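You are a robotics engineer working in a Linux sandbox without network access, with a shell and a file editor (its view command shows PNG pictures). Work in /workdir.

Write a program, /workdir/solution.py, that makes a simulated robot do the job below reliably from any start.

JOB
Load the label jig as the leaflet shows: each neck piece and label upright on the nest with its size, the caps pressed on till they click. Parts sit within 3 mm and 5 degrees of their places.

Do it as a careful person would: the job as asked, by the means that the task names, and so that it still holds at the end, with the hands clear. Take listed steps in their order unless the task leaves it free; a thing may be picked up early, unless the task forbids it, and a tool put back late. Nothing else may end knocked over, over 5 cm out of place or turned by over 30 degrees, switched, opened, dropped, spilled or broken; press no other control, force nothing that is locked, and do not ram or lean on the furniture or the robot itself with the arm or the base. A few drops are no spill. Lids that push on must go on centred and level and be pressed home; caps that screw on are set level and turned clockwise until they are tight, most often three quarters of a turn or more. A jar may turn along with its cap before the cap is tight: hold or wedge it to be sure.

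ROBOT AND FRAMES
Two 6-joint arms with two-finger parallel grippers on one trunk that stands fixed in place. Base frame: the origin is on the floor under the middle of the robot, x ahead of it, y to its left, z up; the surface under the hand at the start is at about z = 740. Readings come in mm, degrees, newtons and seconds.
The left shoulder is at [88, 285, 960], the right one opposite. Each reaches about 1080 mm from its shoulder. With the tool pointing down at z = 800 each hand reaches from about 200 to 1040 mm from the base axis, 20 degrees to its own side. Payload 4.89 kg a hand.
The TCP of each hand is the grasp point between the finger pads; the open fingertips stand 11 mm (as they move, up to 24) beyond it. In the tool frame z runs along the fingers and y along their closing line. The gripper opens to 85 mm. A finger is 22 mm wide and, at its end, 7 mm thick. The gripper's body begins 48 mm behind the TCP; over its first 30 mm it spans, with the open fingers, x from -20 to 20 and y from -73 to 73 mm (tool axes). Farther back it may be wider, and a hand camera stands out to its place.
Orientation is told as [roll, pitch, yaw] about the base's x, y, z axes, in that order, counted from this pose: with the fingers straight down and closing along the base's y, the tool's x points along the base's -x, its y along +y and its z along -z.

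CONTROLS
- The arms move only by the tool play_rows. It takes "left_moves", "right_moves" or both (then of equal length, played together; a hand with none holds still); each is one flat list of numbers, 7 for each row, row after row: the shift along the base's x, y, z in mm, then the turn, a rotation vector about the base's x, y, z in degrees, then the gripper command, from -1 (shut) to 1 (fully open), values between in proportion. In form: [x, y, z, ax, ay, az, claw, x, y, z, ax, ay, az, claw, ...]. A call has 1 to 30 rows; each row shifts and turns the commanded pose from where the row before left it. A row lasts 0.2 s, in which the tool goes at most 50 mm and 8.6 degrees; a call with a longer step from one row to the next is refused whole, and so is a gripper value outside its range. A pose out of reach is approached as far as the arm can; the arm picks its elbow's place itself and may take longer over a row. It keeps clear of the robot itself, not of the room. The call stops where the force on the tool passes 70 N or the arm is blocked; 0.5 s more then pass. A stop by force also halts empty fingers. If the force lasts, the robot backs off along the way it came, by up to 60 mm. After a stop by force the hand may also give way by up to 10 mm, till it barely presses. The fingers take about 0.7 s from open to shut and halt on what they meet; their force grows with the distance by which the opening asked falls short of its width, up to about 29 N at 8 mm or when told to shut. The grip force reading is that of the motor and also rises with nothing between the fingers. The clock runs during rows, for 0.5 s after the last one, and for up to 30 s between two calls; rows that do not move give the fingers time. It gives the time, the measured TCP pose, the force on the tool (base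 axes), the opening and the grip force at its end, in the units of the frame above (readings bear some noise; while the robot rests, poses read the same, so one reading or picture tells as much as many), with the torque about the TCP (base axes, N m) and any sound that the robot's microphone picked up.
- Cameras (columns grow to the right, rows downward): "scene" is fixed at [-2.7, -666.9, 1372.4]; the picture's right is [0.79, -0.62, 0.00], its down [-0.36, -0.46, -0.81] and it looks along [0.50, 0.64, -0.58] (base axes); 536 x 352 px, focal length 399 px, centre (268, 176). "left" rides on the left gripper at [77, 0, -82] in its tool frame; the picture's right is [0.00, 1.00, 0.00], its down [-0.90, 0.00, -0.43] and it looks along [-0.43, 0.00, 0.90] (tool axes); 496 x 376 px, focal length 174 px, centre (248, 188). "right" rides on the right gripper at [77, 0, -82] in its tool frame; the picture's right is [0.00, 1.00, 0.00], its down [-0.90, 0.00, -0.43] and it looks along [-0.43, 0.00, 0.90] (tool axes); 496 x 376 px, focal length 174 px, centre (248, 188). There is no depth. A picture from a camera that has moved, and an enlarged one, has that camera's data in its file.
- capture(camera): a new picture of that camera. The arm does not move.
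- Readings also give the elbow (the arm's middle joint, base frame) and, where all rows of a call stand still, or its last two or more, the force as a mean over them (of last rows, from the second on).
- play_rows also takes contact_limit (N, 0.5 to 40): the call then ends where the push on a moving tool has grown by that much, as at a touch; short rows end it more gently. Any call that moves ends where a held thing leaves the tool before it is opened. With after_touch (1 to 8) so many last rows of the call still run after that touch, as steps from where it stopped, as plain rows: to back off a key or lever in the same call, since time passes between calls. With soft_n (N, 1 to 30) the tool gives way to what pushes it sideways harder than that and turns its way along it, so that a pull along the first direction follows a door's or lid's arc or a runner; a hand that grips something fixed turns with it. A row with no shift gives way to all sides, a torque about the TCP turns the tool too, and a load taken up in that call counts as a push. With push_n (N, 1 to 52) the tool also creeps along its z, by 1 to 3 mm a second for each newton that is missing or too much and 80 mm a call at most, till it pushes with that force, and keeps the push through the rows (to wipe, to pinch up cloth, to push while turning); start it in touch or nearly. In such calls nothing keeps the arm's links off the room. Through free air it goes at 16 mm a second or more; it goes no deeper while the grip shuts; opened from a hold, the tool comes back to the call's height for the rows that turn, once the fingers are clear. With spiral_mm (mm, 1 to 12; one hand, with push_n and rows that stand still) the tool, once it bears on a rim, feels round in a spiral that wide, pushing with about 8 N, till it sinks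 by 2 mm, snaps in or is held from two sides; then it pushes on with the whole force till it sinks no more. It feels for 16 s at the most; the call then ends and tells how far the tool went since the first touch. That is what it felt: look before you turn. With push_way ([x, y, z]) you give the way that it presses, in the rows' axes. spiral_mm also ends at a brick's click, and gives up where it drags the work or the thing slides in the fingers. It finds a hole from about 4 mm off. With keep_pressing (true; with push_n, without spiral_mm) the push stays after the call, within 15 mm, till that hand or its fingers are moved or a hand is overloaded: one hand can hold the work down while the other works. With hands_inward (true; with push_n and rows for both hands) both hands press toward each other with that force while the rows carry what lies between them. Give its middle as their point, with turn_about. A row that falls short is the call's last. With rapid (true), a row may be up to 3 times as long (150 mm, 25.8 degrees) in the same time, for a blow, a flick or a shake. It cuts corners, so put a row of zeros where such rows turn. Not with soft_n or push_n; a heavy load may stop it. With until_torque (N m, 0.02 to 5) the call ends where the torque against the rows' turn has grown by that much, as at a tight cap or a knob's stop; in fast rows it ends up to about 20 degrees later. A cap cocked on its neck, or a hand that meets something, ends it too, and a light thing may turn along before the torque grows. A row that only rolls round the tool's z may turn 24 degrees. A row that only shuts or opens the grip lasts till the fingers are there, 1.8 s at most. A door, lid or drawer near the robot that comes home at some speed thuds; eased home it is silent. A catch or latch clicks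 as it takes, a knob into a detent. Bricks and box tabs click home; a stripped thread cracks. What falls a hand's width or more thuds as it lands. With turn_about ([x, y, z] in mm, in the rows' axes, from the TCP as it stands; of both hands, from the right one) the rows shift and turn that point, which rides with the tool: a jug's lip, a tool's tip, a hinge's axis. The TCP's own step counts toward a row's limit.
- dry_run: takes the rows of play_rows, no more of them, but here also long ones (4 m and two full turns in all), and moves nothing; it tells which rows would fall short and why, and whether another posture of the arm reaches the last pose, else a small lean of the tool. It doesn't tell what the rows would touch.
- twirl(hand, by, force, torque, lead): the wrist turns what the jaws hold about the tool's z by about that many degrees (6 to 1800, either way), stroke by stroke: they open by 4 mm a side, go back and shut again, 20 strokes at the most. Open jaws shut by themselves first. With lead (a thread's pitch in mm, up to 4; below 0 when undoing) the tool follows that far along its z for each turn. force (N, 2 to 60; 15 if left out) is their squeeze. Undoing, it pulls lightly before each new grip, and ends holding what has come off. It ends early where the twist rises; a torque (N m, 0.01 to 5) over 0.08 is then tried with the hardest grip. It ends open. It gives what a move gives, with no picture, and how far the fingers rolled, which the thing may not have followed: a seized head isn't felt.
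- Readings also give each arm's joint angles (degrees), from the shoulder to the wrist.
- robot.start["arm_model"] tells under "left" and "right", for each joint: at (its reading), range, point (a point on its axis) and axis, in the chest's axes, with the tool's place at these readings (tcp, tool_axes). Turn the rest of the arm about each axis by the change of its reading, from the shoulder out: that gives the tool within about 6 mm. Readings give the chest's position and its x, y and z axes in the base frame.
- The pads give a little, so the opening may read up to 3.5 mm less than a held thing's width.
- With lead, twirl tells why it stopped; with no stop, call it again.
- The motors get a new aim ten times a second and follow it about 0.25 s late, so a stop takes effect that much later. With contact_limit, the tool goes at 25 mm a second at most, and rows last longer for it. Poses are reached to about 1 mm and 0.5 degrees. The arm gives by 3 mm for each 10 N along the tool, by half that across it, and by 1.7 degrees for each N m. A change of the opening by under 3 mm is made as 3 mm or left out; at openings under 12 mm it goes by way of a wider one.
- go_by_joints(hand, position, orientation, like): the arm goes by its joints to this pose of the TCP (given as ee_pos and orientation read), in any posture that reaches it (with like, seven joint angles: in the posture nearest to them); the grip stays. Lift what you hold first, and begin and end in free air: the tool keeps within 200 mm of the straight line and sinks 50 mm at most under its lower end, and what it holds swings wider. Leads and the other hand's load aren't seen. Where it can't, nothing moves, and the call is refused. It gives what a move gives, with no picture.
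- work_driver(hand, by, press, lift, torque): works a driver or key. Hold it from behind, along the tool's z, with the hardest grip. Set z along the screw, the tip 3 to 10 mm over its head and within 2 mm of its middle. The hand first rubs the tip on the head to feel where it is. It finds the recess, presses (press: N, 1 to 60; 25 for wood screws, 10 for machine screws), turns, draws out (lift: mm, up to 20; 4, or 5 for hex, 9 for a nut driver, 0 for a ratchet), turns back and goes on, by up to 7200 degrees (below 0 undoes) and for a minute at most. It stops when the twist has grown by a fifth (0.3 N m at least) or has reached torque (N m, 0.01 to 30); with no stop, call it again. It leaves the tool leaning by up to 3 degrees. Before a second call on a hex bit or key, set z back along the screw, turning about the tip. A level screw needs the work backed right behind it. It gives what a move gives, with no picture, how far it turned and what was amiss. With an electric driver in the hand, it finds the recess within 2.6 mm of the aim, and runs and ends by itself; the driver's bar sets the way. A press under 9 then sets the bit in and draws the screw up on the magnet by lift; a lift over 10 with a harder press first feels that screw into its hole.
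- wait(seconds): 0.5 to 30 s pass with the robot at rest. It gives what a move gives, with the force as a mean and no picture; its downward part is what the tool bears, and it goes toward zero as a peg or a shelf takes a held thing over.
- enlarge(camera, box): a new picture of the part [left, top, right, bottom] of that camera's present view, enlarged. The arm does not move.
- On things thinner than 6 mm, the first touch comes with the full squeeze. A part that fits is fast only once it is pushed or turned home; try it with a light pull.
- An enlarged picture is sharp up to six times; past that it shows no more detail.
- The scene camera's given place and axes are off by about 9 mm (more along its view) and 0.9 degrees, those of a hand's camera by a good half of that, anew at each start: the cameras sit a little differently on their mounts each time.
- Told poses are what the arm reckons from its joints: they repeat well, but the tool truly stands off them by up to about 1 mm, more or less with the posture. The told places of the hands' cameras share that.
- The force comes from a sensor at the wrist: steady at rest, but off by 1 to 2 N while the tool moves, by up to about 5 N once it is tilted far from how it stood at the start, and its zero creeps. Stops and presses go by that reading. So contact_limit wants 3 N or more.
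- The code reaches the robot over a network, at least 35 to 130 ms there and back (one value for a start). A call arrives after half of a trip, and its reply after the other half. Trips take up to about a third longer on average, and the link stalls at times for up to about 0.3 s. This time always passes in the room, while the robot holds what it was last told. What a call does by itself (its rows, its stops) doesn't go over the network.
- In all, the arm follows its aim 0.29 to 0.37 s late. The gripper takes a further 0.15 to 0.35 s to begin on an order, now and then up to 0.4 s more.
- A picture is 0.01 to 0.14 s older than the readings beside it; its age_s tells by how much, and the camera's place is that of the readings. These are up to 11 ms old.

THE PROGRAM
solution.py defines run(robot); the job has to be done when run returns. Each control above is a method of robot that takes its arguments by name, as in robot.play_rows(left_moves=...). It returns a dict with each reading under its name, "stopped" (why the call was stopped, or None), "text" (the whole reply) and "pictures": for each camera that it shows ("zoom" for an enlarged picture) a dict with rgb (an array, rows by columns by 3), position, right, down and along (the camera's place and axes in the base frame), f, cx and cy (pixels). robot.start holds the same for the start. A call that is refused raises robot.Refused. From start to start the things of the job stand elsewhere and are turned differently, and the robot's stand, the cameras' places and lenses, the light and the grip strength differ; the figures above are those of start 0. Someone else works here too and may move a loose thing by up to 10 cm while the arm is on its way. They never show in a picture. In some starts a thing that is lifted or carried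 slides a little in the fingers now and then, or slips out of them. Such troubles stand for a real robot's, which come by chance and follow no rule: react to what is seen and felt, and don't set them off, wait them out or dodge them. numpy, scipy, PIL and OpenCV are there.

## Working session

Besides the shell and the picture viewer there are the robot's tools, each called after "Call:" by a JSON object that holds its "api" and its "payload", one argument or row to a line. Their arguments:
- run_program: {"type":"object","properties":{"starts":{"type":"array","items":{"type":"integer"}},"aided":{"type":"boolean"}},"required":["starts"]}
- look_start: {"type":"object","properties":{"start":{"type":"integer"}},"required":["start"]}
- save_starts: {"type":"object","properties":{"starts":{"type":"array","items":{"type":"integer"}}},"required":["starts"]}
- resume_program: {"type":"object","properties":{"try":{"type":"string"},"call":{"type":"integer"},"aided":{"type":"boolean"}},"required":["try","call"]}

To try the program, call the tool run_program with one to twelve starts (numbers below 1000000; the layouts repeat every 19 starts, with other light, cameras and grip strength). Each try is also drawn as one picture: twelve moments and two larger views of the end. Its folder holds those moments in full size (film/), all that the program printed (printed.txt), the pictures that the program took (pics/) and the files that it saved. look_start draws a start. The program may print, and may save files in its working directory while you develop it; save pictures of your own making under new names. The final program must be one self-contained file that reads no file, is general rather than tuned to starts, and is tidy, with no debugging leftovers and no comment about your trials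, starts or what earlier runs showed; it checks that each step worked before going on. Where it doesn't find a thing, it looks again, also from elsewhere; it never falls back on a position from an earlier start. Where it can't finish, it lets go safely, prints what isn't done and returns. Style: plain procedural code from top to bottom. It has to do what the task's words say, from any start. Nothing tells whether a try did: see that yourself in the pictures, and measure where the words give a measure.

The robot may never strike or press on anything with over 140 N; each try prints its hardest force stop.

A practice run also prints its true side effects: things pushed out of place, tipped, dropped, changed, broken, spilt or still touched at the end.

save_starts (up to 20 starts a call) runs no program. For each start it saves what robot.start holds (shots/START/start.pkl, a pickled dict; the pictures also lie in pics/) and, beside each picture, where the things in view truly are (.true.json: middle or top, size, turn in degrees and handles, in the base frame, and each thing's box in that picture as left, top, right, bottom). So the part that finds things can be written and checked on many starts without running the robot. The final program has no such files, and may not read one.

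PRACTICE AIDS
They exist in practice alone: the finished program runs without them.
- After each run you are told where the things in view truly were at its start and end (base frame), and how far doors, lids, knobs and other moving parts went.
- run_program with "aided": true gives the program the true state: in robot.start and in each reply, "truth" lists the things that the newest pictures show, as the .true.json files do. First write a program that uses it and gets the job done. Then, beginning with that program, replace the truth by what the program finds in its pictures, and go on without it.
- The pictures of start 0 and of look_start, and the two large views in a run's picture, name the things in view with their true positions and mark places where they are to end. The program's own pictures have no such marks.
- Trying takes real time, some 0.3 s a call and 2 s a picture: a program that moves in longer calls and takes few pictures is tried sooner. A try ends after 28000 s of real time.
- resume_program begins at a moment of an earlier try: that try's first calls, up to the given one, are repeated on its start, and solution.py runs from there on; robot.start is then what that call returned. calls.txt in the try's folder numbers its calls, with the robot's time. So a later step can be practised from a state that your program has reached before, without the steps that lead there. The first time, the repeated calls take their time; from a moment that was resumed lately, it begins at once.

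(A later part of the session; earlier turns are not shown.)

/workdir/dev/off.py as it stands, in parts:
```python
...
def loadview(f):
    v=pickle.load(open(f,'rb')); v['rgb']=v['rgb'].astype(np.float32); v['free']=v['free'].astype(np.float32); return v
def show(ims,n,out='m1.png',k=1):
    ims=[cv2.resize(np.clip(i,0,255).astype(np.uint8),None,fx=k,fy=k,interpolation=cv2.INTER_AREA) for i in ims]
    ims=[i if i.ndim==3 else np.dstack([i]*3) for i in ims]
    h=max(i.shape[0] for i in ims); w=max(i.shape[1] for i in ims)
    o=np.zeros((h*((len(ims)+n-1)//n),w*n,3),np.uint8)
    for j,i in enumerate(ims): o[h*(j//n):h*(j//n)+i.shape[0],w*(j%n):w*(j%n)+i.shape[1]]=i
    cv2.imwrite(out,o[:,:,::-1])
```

```bash
cd /workdir && ls -la . src dev && cat build.sh && cat src/a_base.py
```

```text
.:
total 4476
drwxr-xr-x  9 agent agent    4096 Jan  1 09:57 .
drwxr-xr-x 22 root  root     4096 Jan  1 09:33 ..
drwxr-xr-x  2 agent agent    4096 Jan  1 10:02 __pycache__
-rwxr-xr-x  1 agent agent      92 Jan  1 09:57 build.sh
drwxr-xr-x  2 agent agent    4096 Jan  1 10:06 dev
-rw-r--r--  1 agent agent 1100357 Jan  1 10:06 m1.png
-rw-r--r--  1 agent agent  642701 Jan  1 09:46 m2.png
-rw-r--r--  1 agent agent 2767330 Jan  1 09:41 m3.png
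-rw-r--r--  1 agent agent     517 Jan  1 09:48 mont.py
drwxr-xr-x  2 agent agent    4096 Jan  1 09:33 pics
drwxr-xr-x 15 agent agent    4096 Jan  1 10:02 runs
drwxr-xr-x 21 agent agent    4096 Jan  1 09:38 shots
-rw-r--r--  1 agent agent   15878 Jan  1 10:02 solution.py
drwxr-xr-x  2 agent agent    4096 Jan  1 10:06 src
drwxr-xr-x  3 agent agent    4096 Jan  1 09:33 start0
-rw-r--r--  1 agent agent     402 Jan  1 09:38 truth.py

dev:
total 52
drwxr-xr-x 2 agent agent 4096 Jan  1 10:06 .
drwxr-xr-x 9 agent agent 4096 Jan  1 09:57 ..
-rw-r--r-- 1 agent agent 2497 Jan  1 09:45 cal0.py
-rw-r--r-- 1 agent agent  346 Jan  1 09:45 cal4.pkl
-rw-r--r-- 1 agent agent 2658 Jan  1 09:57 d1.py
-rw-r--r-- 1 agent agent  794 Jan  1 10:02 d2.py
-rw-r--r-- 1 agent agent  879 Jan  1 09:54 e1.py
-rw-r--r-- 1 agent agent 1704 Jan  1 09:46 geo.py
-rw-r--r-- 1 agent agent 2098 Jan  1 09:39 lib0.py
-rw-r--r-- 1 agent agent 2097 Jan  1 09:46 lib1.py
-rw-r--r-- 1 agent agent  971 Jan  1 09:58 off.py
-rw-r--r-- 1 agent agent  303 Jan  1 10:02 reach.py
-rw-r--r-- 1 agent agent 1477 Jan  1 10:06 t1.py

src:
total 36
drwxr-xr-x 2 agent agent  4096 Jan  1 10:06 .
drwxr-xr-x 9 agent agent  4096 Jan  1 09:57 ..
-rw-r--r-- 1 agent agent 15084 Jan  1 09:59 a_base.py
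-rw-r--r-- 1 agent agent  9059 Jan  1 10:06 b_see.py
#!/bin/bash
cd /workdir; cat src/*.py "$@" > solution.py; python3 -m py_compile solution.py
"""Load the label jig: pads, neck pieces, window guides, clamp caps, labels.

Poses are 4 x 4 matrices in the base frame (mm). A hand's frame lies at its TCP, with z from the
fingertips to the wrist and y along the closing line. A part's frame lies in the middle of its
underside, with z up and y across the edges that the fingers pinch.
"""
import itertools

import cv2
import numpy as np
from scipy import ndimage
from scipy.optimize import least_squares
from scipy.spatial.transform import Rotation

SIDE = {"left": 1, "right": -1}
SIZE_HUES = {"S": 47, "M": 218, "L": 3, "XL": 130}

# The jig, in its own frame: origin in the middle of its top, x away from the robot.
TABLE_Z = 740.0
PLATE_HEIGHT = 12.0
STICKERS = [(8, 60), (8, -60), (-82, 60), (-82, -60)]
STICKER_TO_NEST = 44.0
STICKER_TO_WINDOW = 43.0
POST_Y = 124.0
POST_TOP = 22.0

CAMERA_IN_HAND = np.array([-77.0, 0.0, 82.0])
WIDE_BOX = [112, 0, 384, 206]

world = {}


class Trouble(Exception):
    """A step that could not be done."""


# ---------------------------------------------------------------- poses

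def pose(x=0.0, y=0.0, z=0.0, yaw=0.0, pitch=0.0, roll=0.0):
    T = np.eye(4)
    T[:3, :3] = Rotation.from_euler("xyz", [roll, pitch, yaw], degrees=True).as_matrix()
    T[:3, 3] = x, y, z
    return T


def inverse(T):
    return np.linalg.inv(T)


def carry(T, points):
    """Points of the frame T, told in the frame that T is told in."""
    return np.asarray(points, float) @ T[:3, :3].T + T[:3, 3]


def yaw_of(T):
    return float(np.degrees(np.arctan2(T[1, 0], T[0, 0])))


def tilt_of(T):
    return float(np.degrees(np.arccos(np.clip(T[2, 2], -1, 1))))


def wrap(angle, period=360):
    return (angle + period / 2) % period - period / 2


def raised(T, by):
    return pose(z=by) @ T


def at_height(T, z):
    return raised(T, z - T[2, 3])


def levelled(T):
    return pose(*T[:3, 3], yaw_of(T))


def apart(A, B):
    """Level distance between two poses."""
    return float(np.hypot(*(A[:2, 3] - B[:2, 3])))


# ---------------------------------------------------------------- moving

def reading(hand, name):
    return world["reply"][hand + "_" + name]


def hand_pose(hand):
    roll, pitch, yaw = reading(hand, "orientation")
    return pose(*reading(hand, "ee_pos"), yaw, pitch, roll)


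def finger_reach(gap):
    """How far the fingertips stand beyond the TCP at this opening."""
    return float(np.interp(gap, [0, 18, 30, 40, 50, 60, 70, 85],
                           [24.2, 24.5, 23.8, 22.7, 21.2, 19.1, 16.4, 11.2]))


def rows_between(A, B, step):
    """Equal rows from A to B. A long turn about the vertical goes by way of yaw 0."""
    swing = yaw_of(B) - yaw_of(A)
    if abs(swing) > 170:
        middle = pose(*(A[:3, 3] + B[:3, 3]) / 2, yaw_of(A) + swing / 2)
        return rows_between(A, middle, step) + rows_between(middle, B, step)
    shift = B[:3, 3] - A[:3, 3]
    turn = Rotation.from_matrix(B[:3, :3] @ A[:3, :3].T).as_rotvec(degrees=True)
    count = int(max(1, np.ceil(np.linalg.norm(shift) / step), np.ceil(np.linalg.norm(turn) / 8)))
    return [[*(shift / count), *(turn / count)]] * count


def play(hand, rows, **options):
    """Play rows of six numbers at the hand's present opening. Tells why they stopped, if they did."""
    claw = float(np.clip(world["gap"][hand] / 42.5 - 1, -1, 1))
    for first in range(0, len(rows), 30):
        flat = [float(v) for row in rows[first:first + 30] for v in (*row, claw)]
        world["reply"] = world["robot"].play_rows(**{hand + "_moves": flat}, **options)
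        if world["reply"]["stopped"]:
            return world["reply"]["stopped"]
    return None


def move(hand, *waypoints, step=45, gap=None, **options):
    """Go in straight lines through the waypoints. Tells why it stopped, if it did."""
    if gap is not None:
        world["gap"][hand] = gap
    rows, here = [], hand_pose(hand)
    for there in waypoints:
        rows += rows_between(here, there, step)
        here = there
    return play(hand, rows + [[0] * 6], **options)


def set_gap(hand, gap):
    world["gap"][hand] = gap
    play(hand, [[0] * 6] * 2)


def travel(hand, goal, clear, gap=None):
    """Go up to the height clear, across, and down to the goal."""
    here = hand_pose(hand)
    waypoints = [goal]
    if goal[2, 3] < clear - 1:
        waypoints.insert(0, at_height(goal, clear))
    if here[2, 3] < clear - 1:
        waypoints.insert(0, at_height(here, clear))
    stopped = move(hand, *waypoints, gap=gap)
    if stopped:
        raise Trouble(f"the {hand} hand was stopped on its way: {stopped}")
    if np.linalg.norm(hand_pose(hand)[:3, 3] - goal[:3, 3]) > 6:
        raise Trouble(f"the {hand} hand does not reach {np.round(goal[:3, 3])}")


def park(hand):
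    y = world["plate_y"] + SIDE[hand] * 400
    travel(hand, pose(430, y, 1020), 900)


# ---------------------------------------------------------------- pictures

def mounted(picture, mount):
    """The camera's pose, corrected by its mount's error (mm, then degrees, in camera axes)."""
    T = np.eye(4)
    T[:3, :3] = np.stack([picture["right"], picture["down"], picture["along"]], 1)
    T[:3, 3] = picture["position"]
    return T @ pose(*mount[:3], mount[5], mount[4], mount[3])


def make_view(picture, camera):
    rgb = np.asarray(picture["rgb"], np.float32) / world["white"][camera]
    view = dict(picture, rgb=rgb, T=mounted(picture, world["mount"][camera]), hand=None)
    if camera in SIDE:
        view.update(hand=hand_pose(camera), gap=reading(camera, "finger_gap"))
    view["free"] = free_pixels(view)
    return view


def project(view, points):
    local = (np.asarray(points, float) - view["T"][:3, 3]) @ view["T"][:3, :3]
    depth = np.maximum(local[..., 2:], 1e-3)
    return local[..., :2] / depth * view["f"] + [view["cx"] - 0.5, view["cy"] - 0.5]


def free_pixels(view):
    """Where the hand's own fingers and body do not hide the scene."""
    free = np.ones(view["rgb"].shape[:2], np.uint8)
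    if view["hand"] is not None:
        inner, tip = view["gap"] / 2 - 1, -finger_reach(view["gap"]) - 1.5
        boxes = [((-30, 40), (-75, 75), (45, 60))]
        for s in (-1, 1):
            boxes.append(((-13, 13), (s * inner, s * (inner + 11)), (tip, 20)))
            boxes.append(((-13, 13), (s * inner, s * (inner + 17)), (tip + 9, 20)))
            boxes.append(((-20, 20), (s * max(inner - 6, 0), s * 80), (tip + 36, 50)))
        for box in boxes:
            corners = project(view, carry(view["hand"], list(itertools.product(*box))))
            cv2.fillConvexPoly(free, cv2.convexHull(np.round(corners).astype(np.int32)), 0)
    return free.astype(np.float32)


def look(hand, box=WIDE_BOX):
    picture = world["robot"].enlarge(camera=hand, box=[float(v) for v in box])["pictures"]["zoom"]
    return make_view(picture, hand)


def look_at(hand, points, margin=12):
    """An enlarged picture of the smallest part of the camera's view that holds the points."""
    whole = world["lens"][hand]
    whole = dict(whole, T=hand_pose(hand) @ whole["in_hand"] @ pose(*world["mount"][hand][:3]))
    height, width = whole["rgb"].shape[:2]
    pixels = project(whole, points)
    low = np.clip(pixels.min(0) - margin, 0, [width, height])
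    high = np.clip(pixels.max(0) + margin, 0, [width, height])
    half = np.array([width, height]) / 2 * np.clip(max((high - low) / [width, height]), 1 / 6, 0.98)
    middle = np.clip((low + high) / 2, half, [width, height] - half)
    return look(hand, [*(middle - half), *(middle + half)])


def sample(image, pixels):
    pixels = np.asarray(pixels, np.float32)
    return cv2.remap(image, pixels[..., 0], pixels[..., 1], cv2.INTER_LINEAR)


def grid(half, grain):
    return np.arange(-round(half / grain), round(half / grain) + 1) * grain


def top_view(view, frame, half_x, half_y, grain):
    """The plane z = 0 of the frame as seen from above: colours, where they are valid, and places."""
    x, y = np.meshgrid(grid(half_x, grain), grid(half_y, grain), indexing="ij")
    places = carry(frame, np.stack([x, y, 0 * x], -1))
    pixels = project(view, places)
    return sample(view["rgb"], pixels), sample(view["free"], pixels) > 0.99, places


def hue_saturation(rgb):
    hsv = cv2.cvtColor(np.asarray(rgb, np.float32), cv2.COLOR_RGB2HSV)
    return hsv[..., 0], hsv[..., 1]


def ramp(value, low, high):
    return np.clip((value - low) / (high - low), 0, 1)


def in_box(x, y, half_x, half_y):
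    return (abs(x) <= half_x) & (abs(y) <= half_y)


def search(likeness, frame, grain, pattern, radius, yaws, least, spacing):
    """Scores and poses, best first, where a top view matches a pattern.

    pattern(x, y) gives the area that should be alike and the area that should not.
    """
    x, y = np.meshgrid(grid(radius, grain), grid(radius, grain), indexing="ij")
    best = np.full(likeness.shape, -1.0, np.float32)
    best_yaw = np.zeros(likeness.shape)
    for yaw in yaws:
        c, s = np.cos(np.radians(yaw)), np.sin(np.radians(yaw))
        alike, unlike = pattern(c * x + s * y, c * y - s * x)
        kernel = (alike / alike.sum() - unlike / unlike.sum()).astype(np.float32)
        score = cv2.filter2D(likeness.astype(np.float32), -1, kernel, borderType=cv2.BORDER_CONSTANT)
        best_yaw[score > best] = yaw
        best = np.maximum(best, score)
    i, j = np.indices(best.shape)
    x, y = (i - (best.shape[0] - 1) / 2) * grain, (j - (best.shape[1] - 1) / 2) * grain
    found = []
    while best.max() > least and len(found) < 16:
        peak = np.unravel_index(best.argmax(), best.shape)
        found.append((float(best[peak]), frame @ pose(x[peak], y[peak], 0, best_yaw[peak])))
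        best[np.hypot(x - x[peak], y - y[peak]) < spacing] = -1
    return found


def camera_over(target, distance, yaw=0.0, pitch=0.0, roll=0.0):
    """The hand's pose that has the target in the middle of the wide picture."""
    T = pose(0, 0, 0, yaw, pitch, roll)
    sight = np.array([0.02, 0.0, -1.0])
    T[:3, 3] = np.asarray(target) - T[:3, :3] @ (CAMERA_IN_HAND + distance * sight)
    return T


# ---------------------------------------------------------------- the jig and the cameras' mounts

def size_of(rgb):
    """The size that the colourful ones among these pixels stand for, or None."""
    hue, saturation = hue_saturation(np.reshape(rgb, (-1, 1, 3)))
    shares = {size: np.mean((abs(wrap(hue - tone)) < 26) & (saturation > 0.2)) for size, tone in SIZE_HUES.items()}
    size = max(shares, key=shares.get)
    return size if shares[size] > 0.3 else None


def plate_pattern(x, y):
    stickers = sum(in_box(x - sx, y - sy, 9, 25) for sx, sy in STICKERS)
    return stickers, in_box(x + 25, y, 68, 115) & ~(stickers > 0)


def spot_plate(view):
    """The jig's rough pose and the size that each nest's sticker names, or None."""
    area = pose(550, 0, TABLE_Z + PLATE_HEIGHT)
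    rgb, valid, _ = top_view(view, area, 350, 500, 2.5)
    colourful = ramp(hue_saturation(rgb)[1], 0.2, 0.4) * valid
    for _, plate in search(colourful, area, 2.5, plate_pattern, 150, range(-60, 61, 3), 0.4, 100):
        sizes = [size_of(top_view(view, plate @ pose(*at), 6, 22, 1)[0]) for at in STICKERS]
        if set(sizes) == set(SIZE_HUES):
            return plate, sizes
    return None


def find_plate():
    for x, y in ((480, 230), (600, 230), (380, 230), (520, 450)):
        for hand in SIDE:
            travel(hand, pose(x, SIDE[hand] * y, 1080), 1080, gap=85)
        for camera in ("left", "right", "scene"):
            found = spot_plate(make_view(world["robot"].capture(camera=camera)["pictures"][camera], camera))
            if found:
                return found
    raise Trouble("the jig was not found")


def sticker_middle(view, plate, index):
    """The middle of a nest's sticker, if the view shows all of it near where it should be."""
    rgb, valid, places = top_view(view, plate @ pose(*STICKERS[index]), 24, 42, 0.3)
    hue, saturation = hue_saturation(rgb)
    tone = SIZE_HUES[world["sizes"][index]]
    labels, count = ndimage.label((abs(wrap(hue - tone)) < 24) & (saturation > 0.3) & valid)
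    for label in np.nonzero(np.bincount(labels.ravel())[1:] > 5000)[0] + 1:
        rows, columns = np.nonzero(labels == label)
        hull = cv2.convexHull(np.stack([columns, rows], 1).astype(np.int32))
        patch = cv2.fillConvexPoly(np.zeros(labels.shape, np.uint8), hull, 1) > 0
        short, long = sorted(np.array(cv2.minAreaRect(hull)[1]) * 0.3)
        if abs(short - 18) < 2 and abs(long - 50) < 3.5 and valid[ndimage.binary_dilation(patch, iterations=3)].all():
            return places[patch].mean(0)
    return None


def calibrate(hand, plate):
    """Look at the jig from several sides to learn the camera's mount and where this hand finds the jig."""
    travel(hand, camera_over(carry(plate, [-37, 0, 0]), 260, yaw_of(plate), 5), 0)
    views = [look(hand)]
    plate, world["sizes"] = spot_plate(views[0]) or (plate, world["sizes"])
    for distance, *turn in ((185, 90, 15, 0), (185, 0, 28, 0), (170, 0, 0, 0),
                            (185, -90, 15, 0), (240, -90, 0, 0), (200, 0, 10, 18 * SIDE[hand])):
        turn[0] += yaw_of(plate)
        travel(hand, camera_over(carry(plate, [-37, 0, 0]), distance, *turn), 0)
        views.append(look_at(hand, carry(plate, list(itertools.product((-100, 26), (-95, 95), [0])))))
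    bare, _, _ = top_view(views[0], plate, 90, 130, 2)
    bare = bare[(bare.max(-1) < 235) & (bare.min(-1) > 60)]
    white = np.median(bare / bare.mean(-1, keepdims=True), 0)
    world["white"][hand] = white
    views = [dict(view, rgb=view["rgb"] / white) for view in views]
    guess = [0] * 6 + [*plate[:3, 3], yaw_of(plate)]
    for _ in range(2):
        views = [dict(view, T=mounted(view, guess[:6])) for view in views]
        seen = []
        for view, index in itertools.product(views, range(4)):
            middle = sticker_middle(view, pose(*guess[6:]), index)
            if middle is not None:
                seen.append((view, index, project(view, middle)))
        if len(seen) < 14:
            raise Trouble(f"the {hand} camera sees too little of the jig")

        def misfit(v):
            return np.concatenate([
                project(dict(view, T=mounted(view, v[:6])), carry(pose(*v[6:]), [*STICKERS[index], 0])) - pixel
                for view, index, pixel in seen])
        guess = least_squares(misfit, guess, loss="soft_l1", f_scale=0.5).x
    if np.median(abs(misfit(guess))) > 1:
        raise Trouble(f"the {hand} camera's views of the jig do not agree")
    world["mount"][hand] = guess[:6]
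    world["plate"][hand] = pose(*guess[6:])


def begin(robot):
    world.clear()
    world.update(robot=robot, reply=robot.start, gap=dict(left=85, right=85), plate={}, lens={})
    world["mount"] = {camera: np.zeros(6) for camera in ("left", "right", "scene")}
    world["white"] = {camera: np.ones(3, np.float32) for camera in ("left", "right", "scene")}
    for hand in SIDE:
        picture = robot.start["pictures"][hand]
        world["lens"][hand] = dict(picture, in_hand=inverse(hand_pose(hand)) @ mounted(picture, np.zeros(6)))
```

```bash
cd /workdir && cat src/b_see.py && cat dev/off.py && cat dev/t1.py && cat dev/d1.py && cat truth.py
```

```text
# ---------------------------------------------------------------- what the parts look like

PAD_HALF = (54.0, 28.0)
NECK_HALF_WIDTH = {"S": 47.5, "M": 49.0, "L": 50.5, "XL": 52.0, None: 49.75}
LABEL_HALF_LENGTH = {"S": 28.1, "M": 28.4, "L": 28.7, "XL": 29.0, None: 28.55}
CAP_RADIUS, CAP_HEIGHT = 9.0, 17.0


def redness(rgb):
    return ramp(rgb[..., 0] / (rgb[..., 1] + 3), 1.45, 2.1)


def oliveness(rgb):
    red, green, blue = np.moveaxis(rgb + 1, -1, 0)
    return np.minimum(ramp(green / red, 0.8, 0.97), ramp(green / blue, 1.15, 1.55))


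def darkness(rgb, width):
    """How much darker each pixel is than what lies round it, for things narrower than width pixels."""
    value = rgb.max(-1).astype(np.float32)
    around = cv2.morphologyEx(value, cv2.MORPH_CLOSE, np.ones((int(width) | 1,) * 2, np.uint8))
    return 1 - (value + 1) / (around + 1)


def likeness(kind, rgb, grain):
    """How much each pixel, grain mm wide, looks like a part of this kind."""
    if kind == "pad":
        return redness(rgb)
    if kind == "neck piece":
        return oliveness(rgb)
    if kind == "cap":
        return ramp(darkness(rgb, 45 / grain), 0.25, 0.6)
    return ramp(darkness(rgb, max(3, 5 / grain)), 0.08, 0.5)


def in_neck(x, y, grown):
    inside = np.hypot(x / (50 + grown), (y - 27) / (54 + grown)) <= 1
    return inside & (y <= 21 + grown + 6 * (x / 50) ** 2)


def pad_pattern(x, y):
    return in_box(x, y, 53, 27), in_box(x, y, 62, 36) & ~in_box(x, y, 56, 30)


def neck_pattern(x, y):
    return in_neck(x, y, -1), in_neck(x, y, 8) & ~in_neck(x, y, 2)


def label_pattern(x, y):
    return in_box(x, y, 27, 13), in_box(x, y, 36, 22) & ~in_box(x, y, 31, 17)


def guide_pattern(x, y):
    x = abs(x) - 60
    return (in_box(x, y, 33.6, 18.7) & ~in_box(x, y, 30.6, 15.7),
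            in_box(x, y, 37, 22) & ~in_box(x, y, 35, 20) | in_box(x, y, 27, 12))


def cap_pattern(x, y):
    return np.hypot(x, y) < 8, abs(np.hypot(x, y) - 18) < 2.5


# For each kind: its pattern, the pattern's radius, the turns to try, the height of the pattern over
# the underside, the least score of a find and the least distance between two parts.
SEARCH = {
    "pad": (pad_pattern, 74, range(0, 180, 4), 7, 0.55, 45),
    "neck piece": (neck_pattern, 70, range(0, 360, 5), 1.5, 0.55, 35),
    "guide": (guide_pattern, 102, np.arange(0, 180, 1.5), 3, 0.15, 36),
    "cap": (cap_pattern, 22, [0], 9, 0.4, 15),
    "label": (label_pattern, 44, range(0, 180, 5), 0, 0.25, 24),
}


def spot(view, kind, centre, half):
    """Rough poses, best first, of the parts of a kind that lie within half of the centre and as high."""
    pattern, radius, yaws, height, least, spacing = SEARCH[kind]
    frame = pose(*centre[:2], centre[2] + height)
    grain = 1.0 if kind in ("guide", "label") else 1.5
    rgb, valid, _ = top_view(view, frame, half + radius, half + radius, grain)
    alike = likeness(kind, rgb, grain) * valid
    found = search(alike, frame, grain, pattern, radius, yaws, least, spacing)
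    return [raised(T, -height) for _, T in found if apart(T, frame) < half * 1.42]


def trace(corners, spacing, closed=True):
    """Points along a chain of corners, and the chain's direction at each."""
    corners = np.asarray(corners, float)
    points, tangents = [], []
    for a, b in zip(corners, np.roll(corners, -1, 0) if closed else corners[1:]):
        length = np.linalg.norm(b - a)
        count = max(1, round(length / spacing))
        points += [a + (b - a) * (i + 0.5) / count for i in range(count)]
        tangents += [(b - a) / length] * count
    return np.array(points), np.array(tangents)


def oblong(x0, x1, half_y, z, spacing):
    """The sides of an oblong, anticlockwise and short of its corners."""
    points, tangents = trace([(x0, -half_y, z), (x1, -half_y, z), (x1, half_y, z), (x0, half_y, z)], spacing)
    keep = np.maximum(half_y - abs(points[:, 1]), np.minimum(points[:, 0] - x0, x1 - points[:, 0])) > 2.5
    return points[keep], tangents[keep]


def outline(kind, size, view, T):
    """The part's outline in this view as points and directions in its own frame."""
    if kind == "label":
        return oblong(2.1 - LABEL_HALF_LENGTH[size], LABEL_HALF_LENGTH[size] - 2.1, 12.15, 0.3, 1.5)
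    if kind == "guide":
        windows = oblong(27.85, 92.15, 17.2, 3, 3), oblong(-92.15, -27.85, 17.2, 3, 3)
        return [np.concatenate(both) for both in zip(*windows)]
    if kind == "cap":
        angles = np.radians(np.arange(0, 360, 7.5))
        body = np.array([(r * np.cos(a), r * np.sin(a), z) for a in angles
                         for r, z in ((CAP_RADIUS, 0), (CAP_RADIUS, 15), (8.4, 16.4), (7, CAP_HEIGHT))])
        hull = cv2.convexHull(project(view, carry(T, body)).astype(np.float32), clockwise=True, returnPoints=False)
        return trace(body[hull.ravel()], 1.2)
    if kind == "pad":
        (points, tangents), low, high = oblong(-PAD_HALF[0], PAD_HALF[0], PAD_HALF[1], 0, 3), 0.6, 7.5
    else:
        half = NECK_HALF_WIDTH[size]
        rim = [(-half * np.cos(a), 27 - 54 * np.sin(a), 0) for a in np.linspace(0, np.pi, 50)]
        hem = [(half * u, 20.8 + 6.2 * u * u, 0) for u in np.linspace(0.94, -0.94, 40)]
        (points, tangents), low, high = trace(rim + hem, 3), 0.0, 1.5
    facing = np.cross(tangents, carry(inverse(T), view["T"][:3, 3]) - points)[:, 2] < 0
    points[:, 2] = np.where(facing, low, high)
    return points, tangents


def find_edges(view, image, T, points, tangents, reach, line):
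    """Look across the outline, reach mm either way, for its edge or for the middle of its dark line.

    Gives the points that are in sight, the pixel found for each, the direction across, the mm in a
    pixel, and whether anything was found there.
    """
    pixels = project(view, carry(T, points))
    along = project(view, carry(T, points + 0.1 * tangents)) - pixels
    across = along[:, ::-1] * [-1, 1] / (np.linalg.norm(along, axis=1, keepdims=True) + 1e-9)
    scale = (carry(T, points) - view["T"][:3, 3]) @ view["T"][:3, 2] / view["f"]
    offsets = grid(reach / np.median(scale) + 4, 0.5)
    rays = pixels[:, None] + across[:, None] * offsets[None, :, None]
    seen = sample(view["free"], rays).min(1) > 0.99
    if line:
        strength = ndimage.gaussian_filter1d(sample(image, rays), max(1.5, 0.9 / np.median(scale)), axis=1)
    else:
        strength = -8 * ndimage.gaussian_filter1d(sample(image, rays), 2.5, axis=1, order=1)
    rows = np.arange(len(points))
    nearness = 1 - 0.4 * (offsets / offsets[-1]) ** 2
    peak = (strength * nearness)[:, 7:-7].argmax(1) + 7
    near = peak[:, None] + np.arange(-6, 7)
    if line:
        weights = np.maximum(strength[rows[:, None], near] - 0.7 * strength[rows, peak][:, None], 1e-6)
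        shift = (weights * offsets[near]).sum(1) / weights.sum(1)
    else:
        colours = sample(view["rgb"], rays)[rows[:, None], near]
        step = colours[:, :2].mean(1) - colours[:, -2:].mean(1)
        inside = ((colours - colours[:, -2:].mean(1)[:, None]) * step[:, None]).sum(-1) / (
            (step ** 2).sum(-1, keepdims=True) + 1e-6)
        shift = offsets[peak] + (np.clip(inside, 0, 1).sum(1) - 6.5) * 0.5
    found = strength[rows, peak] > 0.25
    return [v[seen] for v in (points, pixels + across * shift[:, None], across, scale, found)]


def fit(views, kind, size, T, slack, reaches=(5, 2.5, 1.2)):
    """Refine a part's pose from its outline. slack: how far (mm, degrees) x, y, z, yaw, pitch, roll may be off.

    Gives the pose and the share of the outline in sight that the pictures bear out.
    """
    images = [likeness(kind, view["rgb"], np.linalg.norm(T[:3, 3] - view["T"][:3, 3]) / view["f"])
              for view in views]
    first, change = T, np.zeros(6)
    for reach in reaches:
        edges = [find_edges(view, image, T, *outline(kind, size, view, T), reach, kind in ("guide", "label"))
                 for view, image in zip(views, images)]
        found = np.concatenate([edge[4] for edge in edges])
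        if found.sum() < 15:
            return first, 0.0

        def misfit(v):
            return np.concatenate([
                ((project(view, carry(first @ pose(*v), points)) - pixels) * across).sum(1) * scale
                for view, (points, pixels, across, scale, _) in zip(views, edges)])[found]

        def cost(v):
            error = misfit(v) / (reach / 5)
            return np.concatenate([np.sign(error) * np.sqrt(np.log1p(error ** 2)) * 0.5, v / slack])
        change = least_squares(cost, change, x_scale=np.minimum(slack, 1)).x
        T = first @ pose(*change)
    return T, float((abs(misfit(change)) < 0.5).sum() / len(found))


def marked_size(view, kind, T):
    """The size that the coloured mark on a neck piece or label names, or None."""
    mark = (pose(-38.5, 10.3, 1.5), 4.2, 4.2) if kind == "neck piece" else (pose(19.6, 0, 0.3), 4.5, 10)
    rgb, valid, _ = top_view(view, T @ mark[0], *mark[1:], 0.4)
    if valid.mean() < 0.4:
        return None
    rgb = rgb[valid]
    return size_of(rgb[rgb.max(-1) >= np.percentile(rgb.max(-1), 25)])


import sys,json,glob,pickle
src=''.join(open(f).read() for f in sorted(glob.glob('/workdir/src/*.py')))
exec(compile(src,'src','exec'),globals())
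world.update(mount={c:np.zeros(6) for c in ('left','right','scene')},white={c:np.ones(3,np.float32) for c in ('left','right','scene')})
def loadpic(f):
    d=json.load(open(f[:-4]+'.json')); d['rgb']=cv2.imread(f)[:,:,::-1]; return d
def loadview(f):
    v=pickle.load(open(f,'rb')); v['rgb']=v['rgb'].astype(np.float32); v['free']=v['free'].astype(np.float32); return v
def show(ims,n,out='m1.png',k=1):
    ims=[cv2.resize(np.clip(i,0,255).astype(np.uint8),None,fx=k,fy=k,interpolation=cv2.INTER_AREA) for i in ims]
    ims=[i if i.ndim==3 else np.dstack([i]*3) for i in ims]
    h=max(i.shape[0] for i in ims); w=max(i.shape[1] for i in ims)
    o=np.zeros((h*((len(ims)+n-1)//n),w*n,3),np.uint8)
    for j,i in enumerate(ims): o[h*(j//n):h*(j//n)+i.shape[0],w*(j%n):w*(j%n)+i.shape[1]]=i
    cv2.imwrite(out,o[:,:,::-1])
exec(open('dev/off.py').read())
import time
def draw(v,kind,size,T):
    im=np.ascontiguousarray(np.clip(v['rgb']*1.4,0,255).astype(np.uint8))
    for p in project(v,carry(T,outline(kind,size,v,T)[0])): cv2.circle(im,(int(round(p[0])),int(round(p[1]))),1,(0,255,255),-1)
    return im
def f(T): return np.round([*T[:3,3],yaw_of(T),tilt_of(T)],1).tolist()
if __name__=='__main__':
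  d='runs/011_start7/'
  for n,kinds in (('left_survey',(('pad',748),('neck piece',755))),('right_survey',(('guide',755),('label',755),('cap',748)))):
    v=loadview(d+n+'.pkl'); P=v['plate']; c=carry(P,[-50,SIDE[v['camera']]*310,0])
    for k,z in kinds:
        t=time.time(); r=spot(v,k,[*c[:2],z],260); print(k,round(time.time()-t,1),[f(T)[:4] for T in r])
  ims=[]
  for n,k,c in (('left_close0','neck piece',(635,127,755)),('left_close1','neck piece',(552,263,755)),('left_close2','pad',(468,126,748)),('left_close4','pad',(358,284,748)),('right_label0','label',(485,-297,755)),('right_label1','label',(625,-297,755)),('right_guide','guide',(510,-425,755)),('right_cap0_0','cap',(685,-397,740))):
    v=loadview(d+n+'.pkl'); T=spot(v,k,c,25)[0]; t=time.time()
    size=None
    if k in('neck piece','label'):
        size=marked_size(v,k,T)
        if size is None: T=T@pose(yaw=180); size=marked_size(v,k,T)
    T,s=fit([v],k,size,T,[8,8,8,8,8,8] if k!='cap' else [8,8,8,.01,.01,.01]); print(n,size,c,f(T),round(s,2),round(time.time()-t,2)); ims.append(draw(v,k,size,T))
  show(ims,4,k=.7)
import pickle
def keep(name,hand,box=None,points=None):
    if points is not None: v=look_at(hand,points)
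    else: v=look(hand,box or WIDE_BOX)
    v=dict(v); v['rgb']=v['rgb'].astype(np.float16); v['free']=v['free'].astype(np.uint8)
    v['truth']=world.get('truth'); v['plate']=world['plate'][hand]; v['camera']=hand
    pickle.dump(v,open(name+'.pkl','wb')); return v
class Spy:
    def __init__(s,r): s.r=r; s.start=r.start; s.Refused=r.Refused
    def __getattr__(s,n):
        def f(**k):
            o=getattr(s.r,n)(**k)
            if 'truth' in o: world['truth']=o['truth']
            return o
        return f
def run(robot):
    begin(Spy(robot))
    plate,world['sizes']=find_plate(); world['plate_y']=plate[1,3]
    for hand,other in (('left','right'),('right','left')):
        park(other)
        calibrate(hand,plate)
        P=world['plate'][hand]
        print(hand,np.round(world['mount'][hand],1),np.round(P[:3,3],1),round(yaw_of(P),2),np.round(world['white'][hand],2))
        travel(hand,camera_over(carry(P,[-50,SIDE[hand]*310,0]),380,0,8),0)
        keep(hand+'_survey',hand)
        if hand=='left':
            for n,(x,y,yaw) in enumerate([(90,227,90),(7,363,-90),(-77,226,90),(-185,230,0),(-185,390,90)]):
                T=pose(*carry(P,[x,y,85]),yaw); travel(hand,T,0,gap=70 if n>1 else 62)
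                keep(f'left_close{n}',hand,points=carry(pose(*carry(P,[x,y,0]),yaw),list(itertools.product((-70,70),(-45,45),[0]))))
            set_gap(hand,85)
        else:
            caps=[]
            for x in (-150,50):
                travel(hand,camera_over(carry(P,[x,-280,0]),230,0,8),0); v=keep(f'right_mid{x}',hand)
                for t in v['truth']:
                    if 'cap' in t['name'] and t['centre'] not in [c['centre'] for c in caps]: caps.append(t)
            print([(np.round(np.array(c['centre'])-P[:3,3]).astype(int).tolist(),c['yaw'],c['tilt']) for c in caps])
            for n,c in enumerate(caps):
                for k,yaw in enumerate((0,70) if c['tilt']>20 else (0,)):
                    travel(hand,pose(*c['centre'][:2],835,yaw),0,gap=50)
                    keep(f'right_cap{n}_{k}',hand,points=np.array(c['centre'])+list(itertools.product((-20,20),(-20,20),[0])))
            for n,(x,y) in enumerate([(-60,-197),(80,-197)]):
                travel(hand,pose(*carry(P,[x,y,70]),-90),0,gap=40)
                keep(f'right_label{n}',hand,points=carry(P,[x,y,3])+list(itertools.product((-25,25),(-38,38),[0])))
            travel(hand,pose(*carry(P,[-35,-325,110]),0),0,gap=50)
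            keep('right_guide',hand,points=carry(P,[-35,-325,5])+list(itertools.product((-105,105),(-30,30),[0])))
import json,sys,pickle
def things(s):
    d={}
    for c in ['scene','left','right']:
        for t in json.load(open(f'shots/{s}/pics/000_{c}.true.json'))['things']:
            d[(t['name'],tuple(t['centre']))]=t
    return d
if __name__=='__main__':
  for s in map(int,sys.argv[1:]):
    print('---',s)
    for k,t in sorted(things(s).items()):
        print({a:b for a,b in t.items() if a!='box'})
```

View /workdir/start0/pics/000_scene.png

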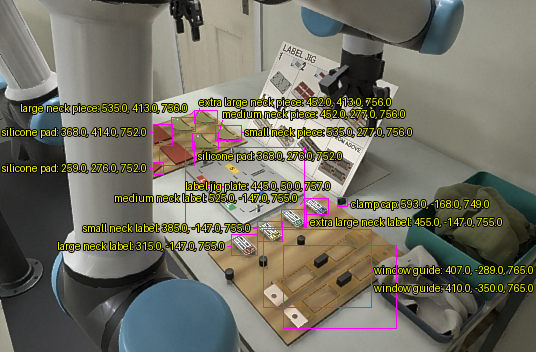

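View /workdir/m1.png

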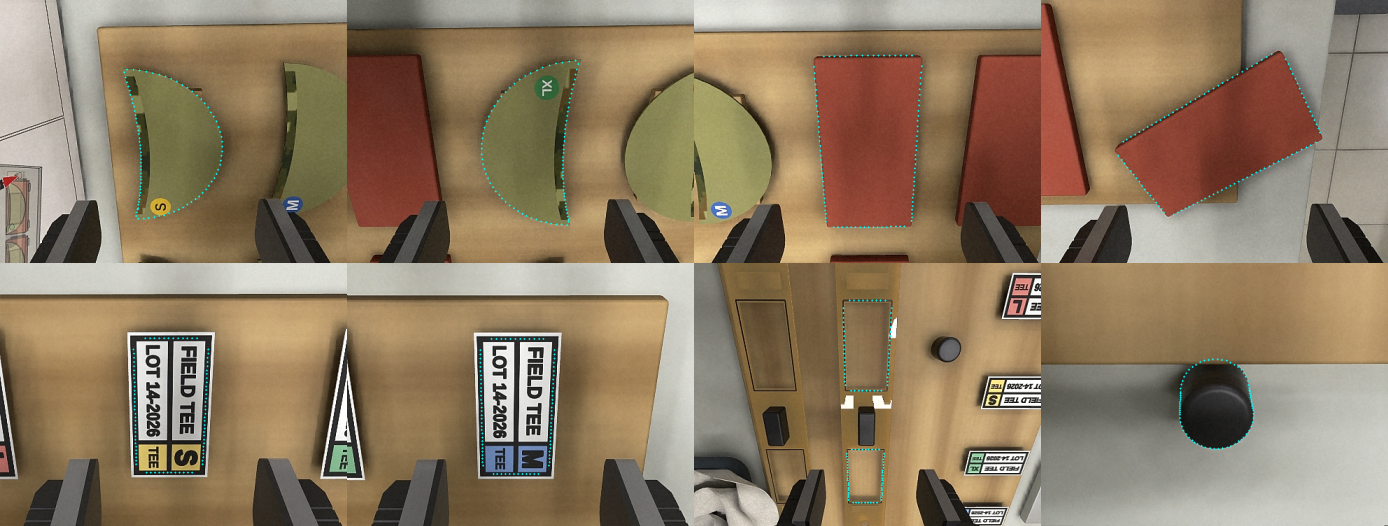

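```bash
cd /workdir && ls runs runs/011_start7 runs/011_start0; python3 truth.py 7; nproc; free -g
```

```text
runs:
002_start10
003_start10
004_start10
005_start4
006_start4
007_start4
008_start4
009_start4
010_start0
011_start0
011_start7
012_start0
013_start0

runs/011_start0:
calls.txt
film
film.png
left_close0.pkl
left_close1.pkl
left_close2.pkl
left_close3.pkl
left_survey.pkl
pics
printed.txt
solution.py

runs/011_start7:
calls.txt
film
film.png
left_close0.pkl
left_close1.pkl
left_close2.pkl
left_close3.pkl
left_close4.pkl
left_survey.pkl
pics
printed.txt
right_cap0_0.pkl
right_guide.pkl
right_label0.pkl
right_label1.pkl
right_mid-150.pkl
right_mid50.pkl
right_survey.pkl
solution.py
--- 7
{'name': 'clamp cap', 'centre': [685.0, -397.0, 748.0], 'size': [18.0, 18.0, 17.0], 'yaw': -8.0, 'tilt': 0, 'foot_top_z': [740.0, 757.0]}
{'name': 'extra large neck label', 'centre': [555.0, -297.0, 755.0], 'size': [58.0, 28.0, 0.0], 'yaw': -90.0, 'tilt': 0, 'foot_top_z': [755.0, 755.0]}
{'name': 'extra large neck piece', 'centre': [552.0, 263.0, 756.0], 'size': [104.0, 54.0, 2.0], 'yaw': -90.0, 'tilt': 0, 'foot_top_z': [755.0, 757.0]}
{'name': 'label jig plate', 'centre': [545.0, -100.0, 757.0], 'size': [280.0, 190.0, 34.0], 'yaw': -90.0, 'tilt': 0, 'foot_top_z': [740.0, 774.0]}
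{'name': 'large neck label', 'centre': [415.0, -297.0, 755.0], 'size': [57.0, 28.0, 0.0], 'yaw': -90.0, 'tilt': 0, 'foot_top_z': [755.0, 755.0]}
{'name': 'large neck piece', 'centre': [635.0, 263.0, 756.0], 'size': [101.0, 54.0, 2.0], 'yaw': -90.0, 'tilt': 0, 'foot_top_z': [755.0, 757.0]}
{'name': 'medium neck label', 'centre': [625.0, -297.0, 755.0], 'size': [57.0, 28.0, 0.0], 'yaw': -90.0, 'tilt': 0, 'foot_top_z': [755.0, 755.0]}
{'name': 'medium neck piece', 'centre': [552.0, 127.0, 756.0], 'size': [98.0, 54.0, 2.0], 'yaw': -90.0, 'tilt': 0, 'foot_top_z': [755.0, 757.0]}
{'name': 'silicone pad', 'centre': [358.0, 284.0, 752.0], 'size': [108.0, 56.0, 8.0], 'yaw': 30.0, 'tilt': 0, 'foot_top_z': [748.0, 756.0]}
{'name': 'silicone pad', 'centre': [382.0, 126.0, 752.0], 'size': [108.0, 56.0, 8.0], 'yaw': -90.0, 'tilt': 0, 'foot_top_z': [748.0, 756.0]}
{'name': 'silicone pad', 'centre': [468.0, 126.0, 752.0], 'size': [108.0, 56.0, 8.0], 'yaw': -90.0, 'tilt': 0, 'foot_top_z': [748.0, 756.0]}
{'name': 'silicone pad', 'centre': [468.0, 264.0, 752.0], 'size': [108.0, 56.0, 8.0], 'yaw': -90.0, 'tilt': 0, 'foot_top_z': [748.0, 756.0]}
{'name': 'small neck label', 'centre': [485.0, -297.0, 755.0], 'size': [56.0, 28.0, 0.0], 'yaw': -90.0, 'tilt': 0, 'foot_top_z': [755.0, 755.0]}
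{'name': 'small neck piece', 'centre': [635.0, 127.0, 756.0], 'size': [95.0, 54.0, 2.0], 'yaw': -90.0, 'tilt': 0, 'foot_top_z': [755.0, 757.0]}
{'name': 'window guide', 'centre': [510.0, -500.0, 765.0], 'size': [270.0, 44.0, 21.0], 'yaw': 0.0, 'tilt': 0, 'foot_top_z': [755.0, 776.0]}
{'name': 'window guide', 'centre': [510.0, -425.0, 765.0], 'size': [270.0, 44.0, 21.0], 'yaw': 0.0, 'tilt': 0, 'foot_top_z': [755.0, 776.0]}
2
               total        used        free      shared  buff/cache   available
Mem:               3           0           3           0           0           3
Swap:              0           0           0
```

```bash
cd /workdir && cat > /tmp/a.py <<'E'
exec(open('dev/off.py').read())
ims=[loadview('runs/011_start7/'+n+'.pkl')['rgb']*1.3 for n in ('left_survey','right_survey','right_mid-150','right_mid50')]
print([i.shape for i in ims])
show(ims,2)
E
python3 /tmp/a.py
```

```text
[(376, 496, 3), (376, 496, 3), (376, 496, 3), (376, 496, 3)]
```

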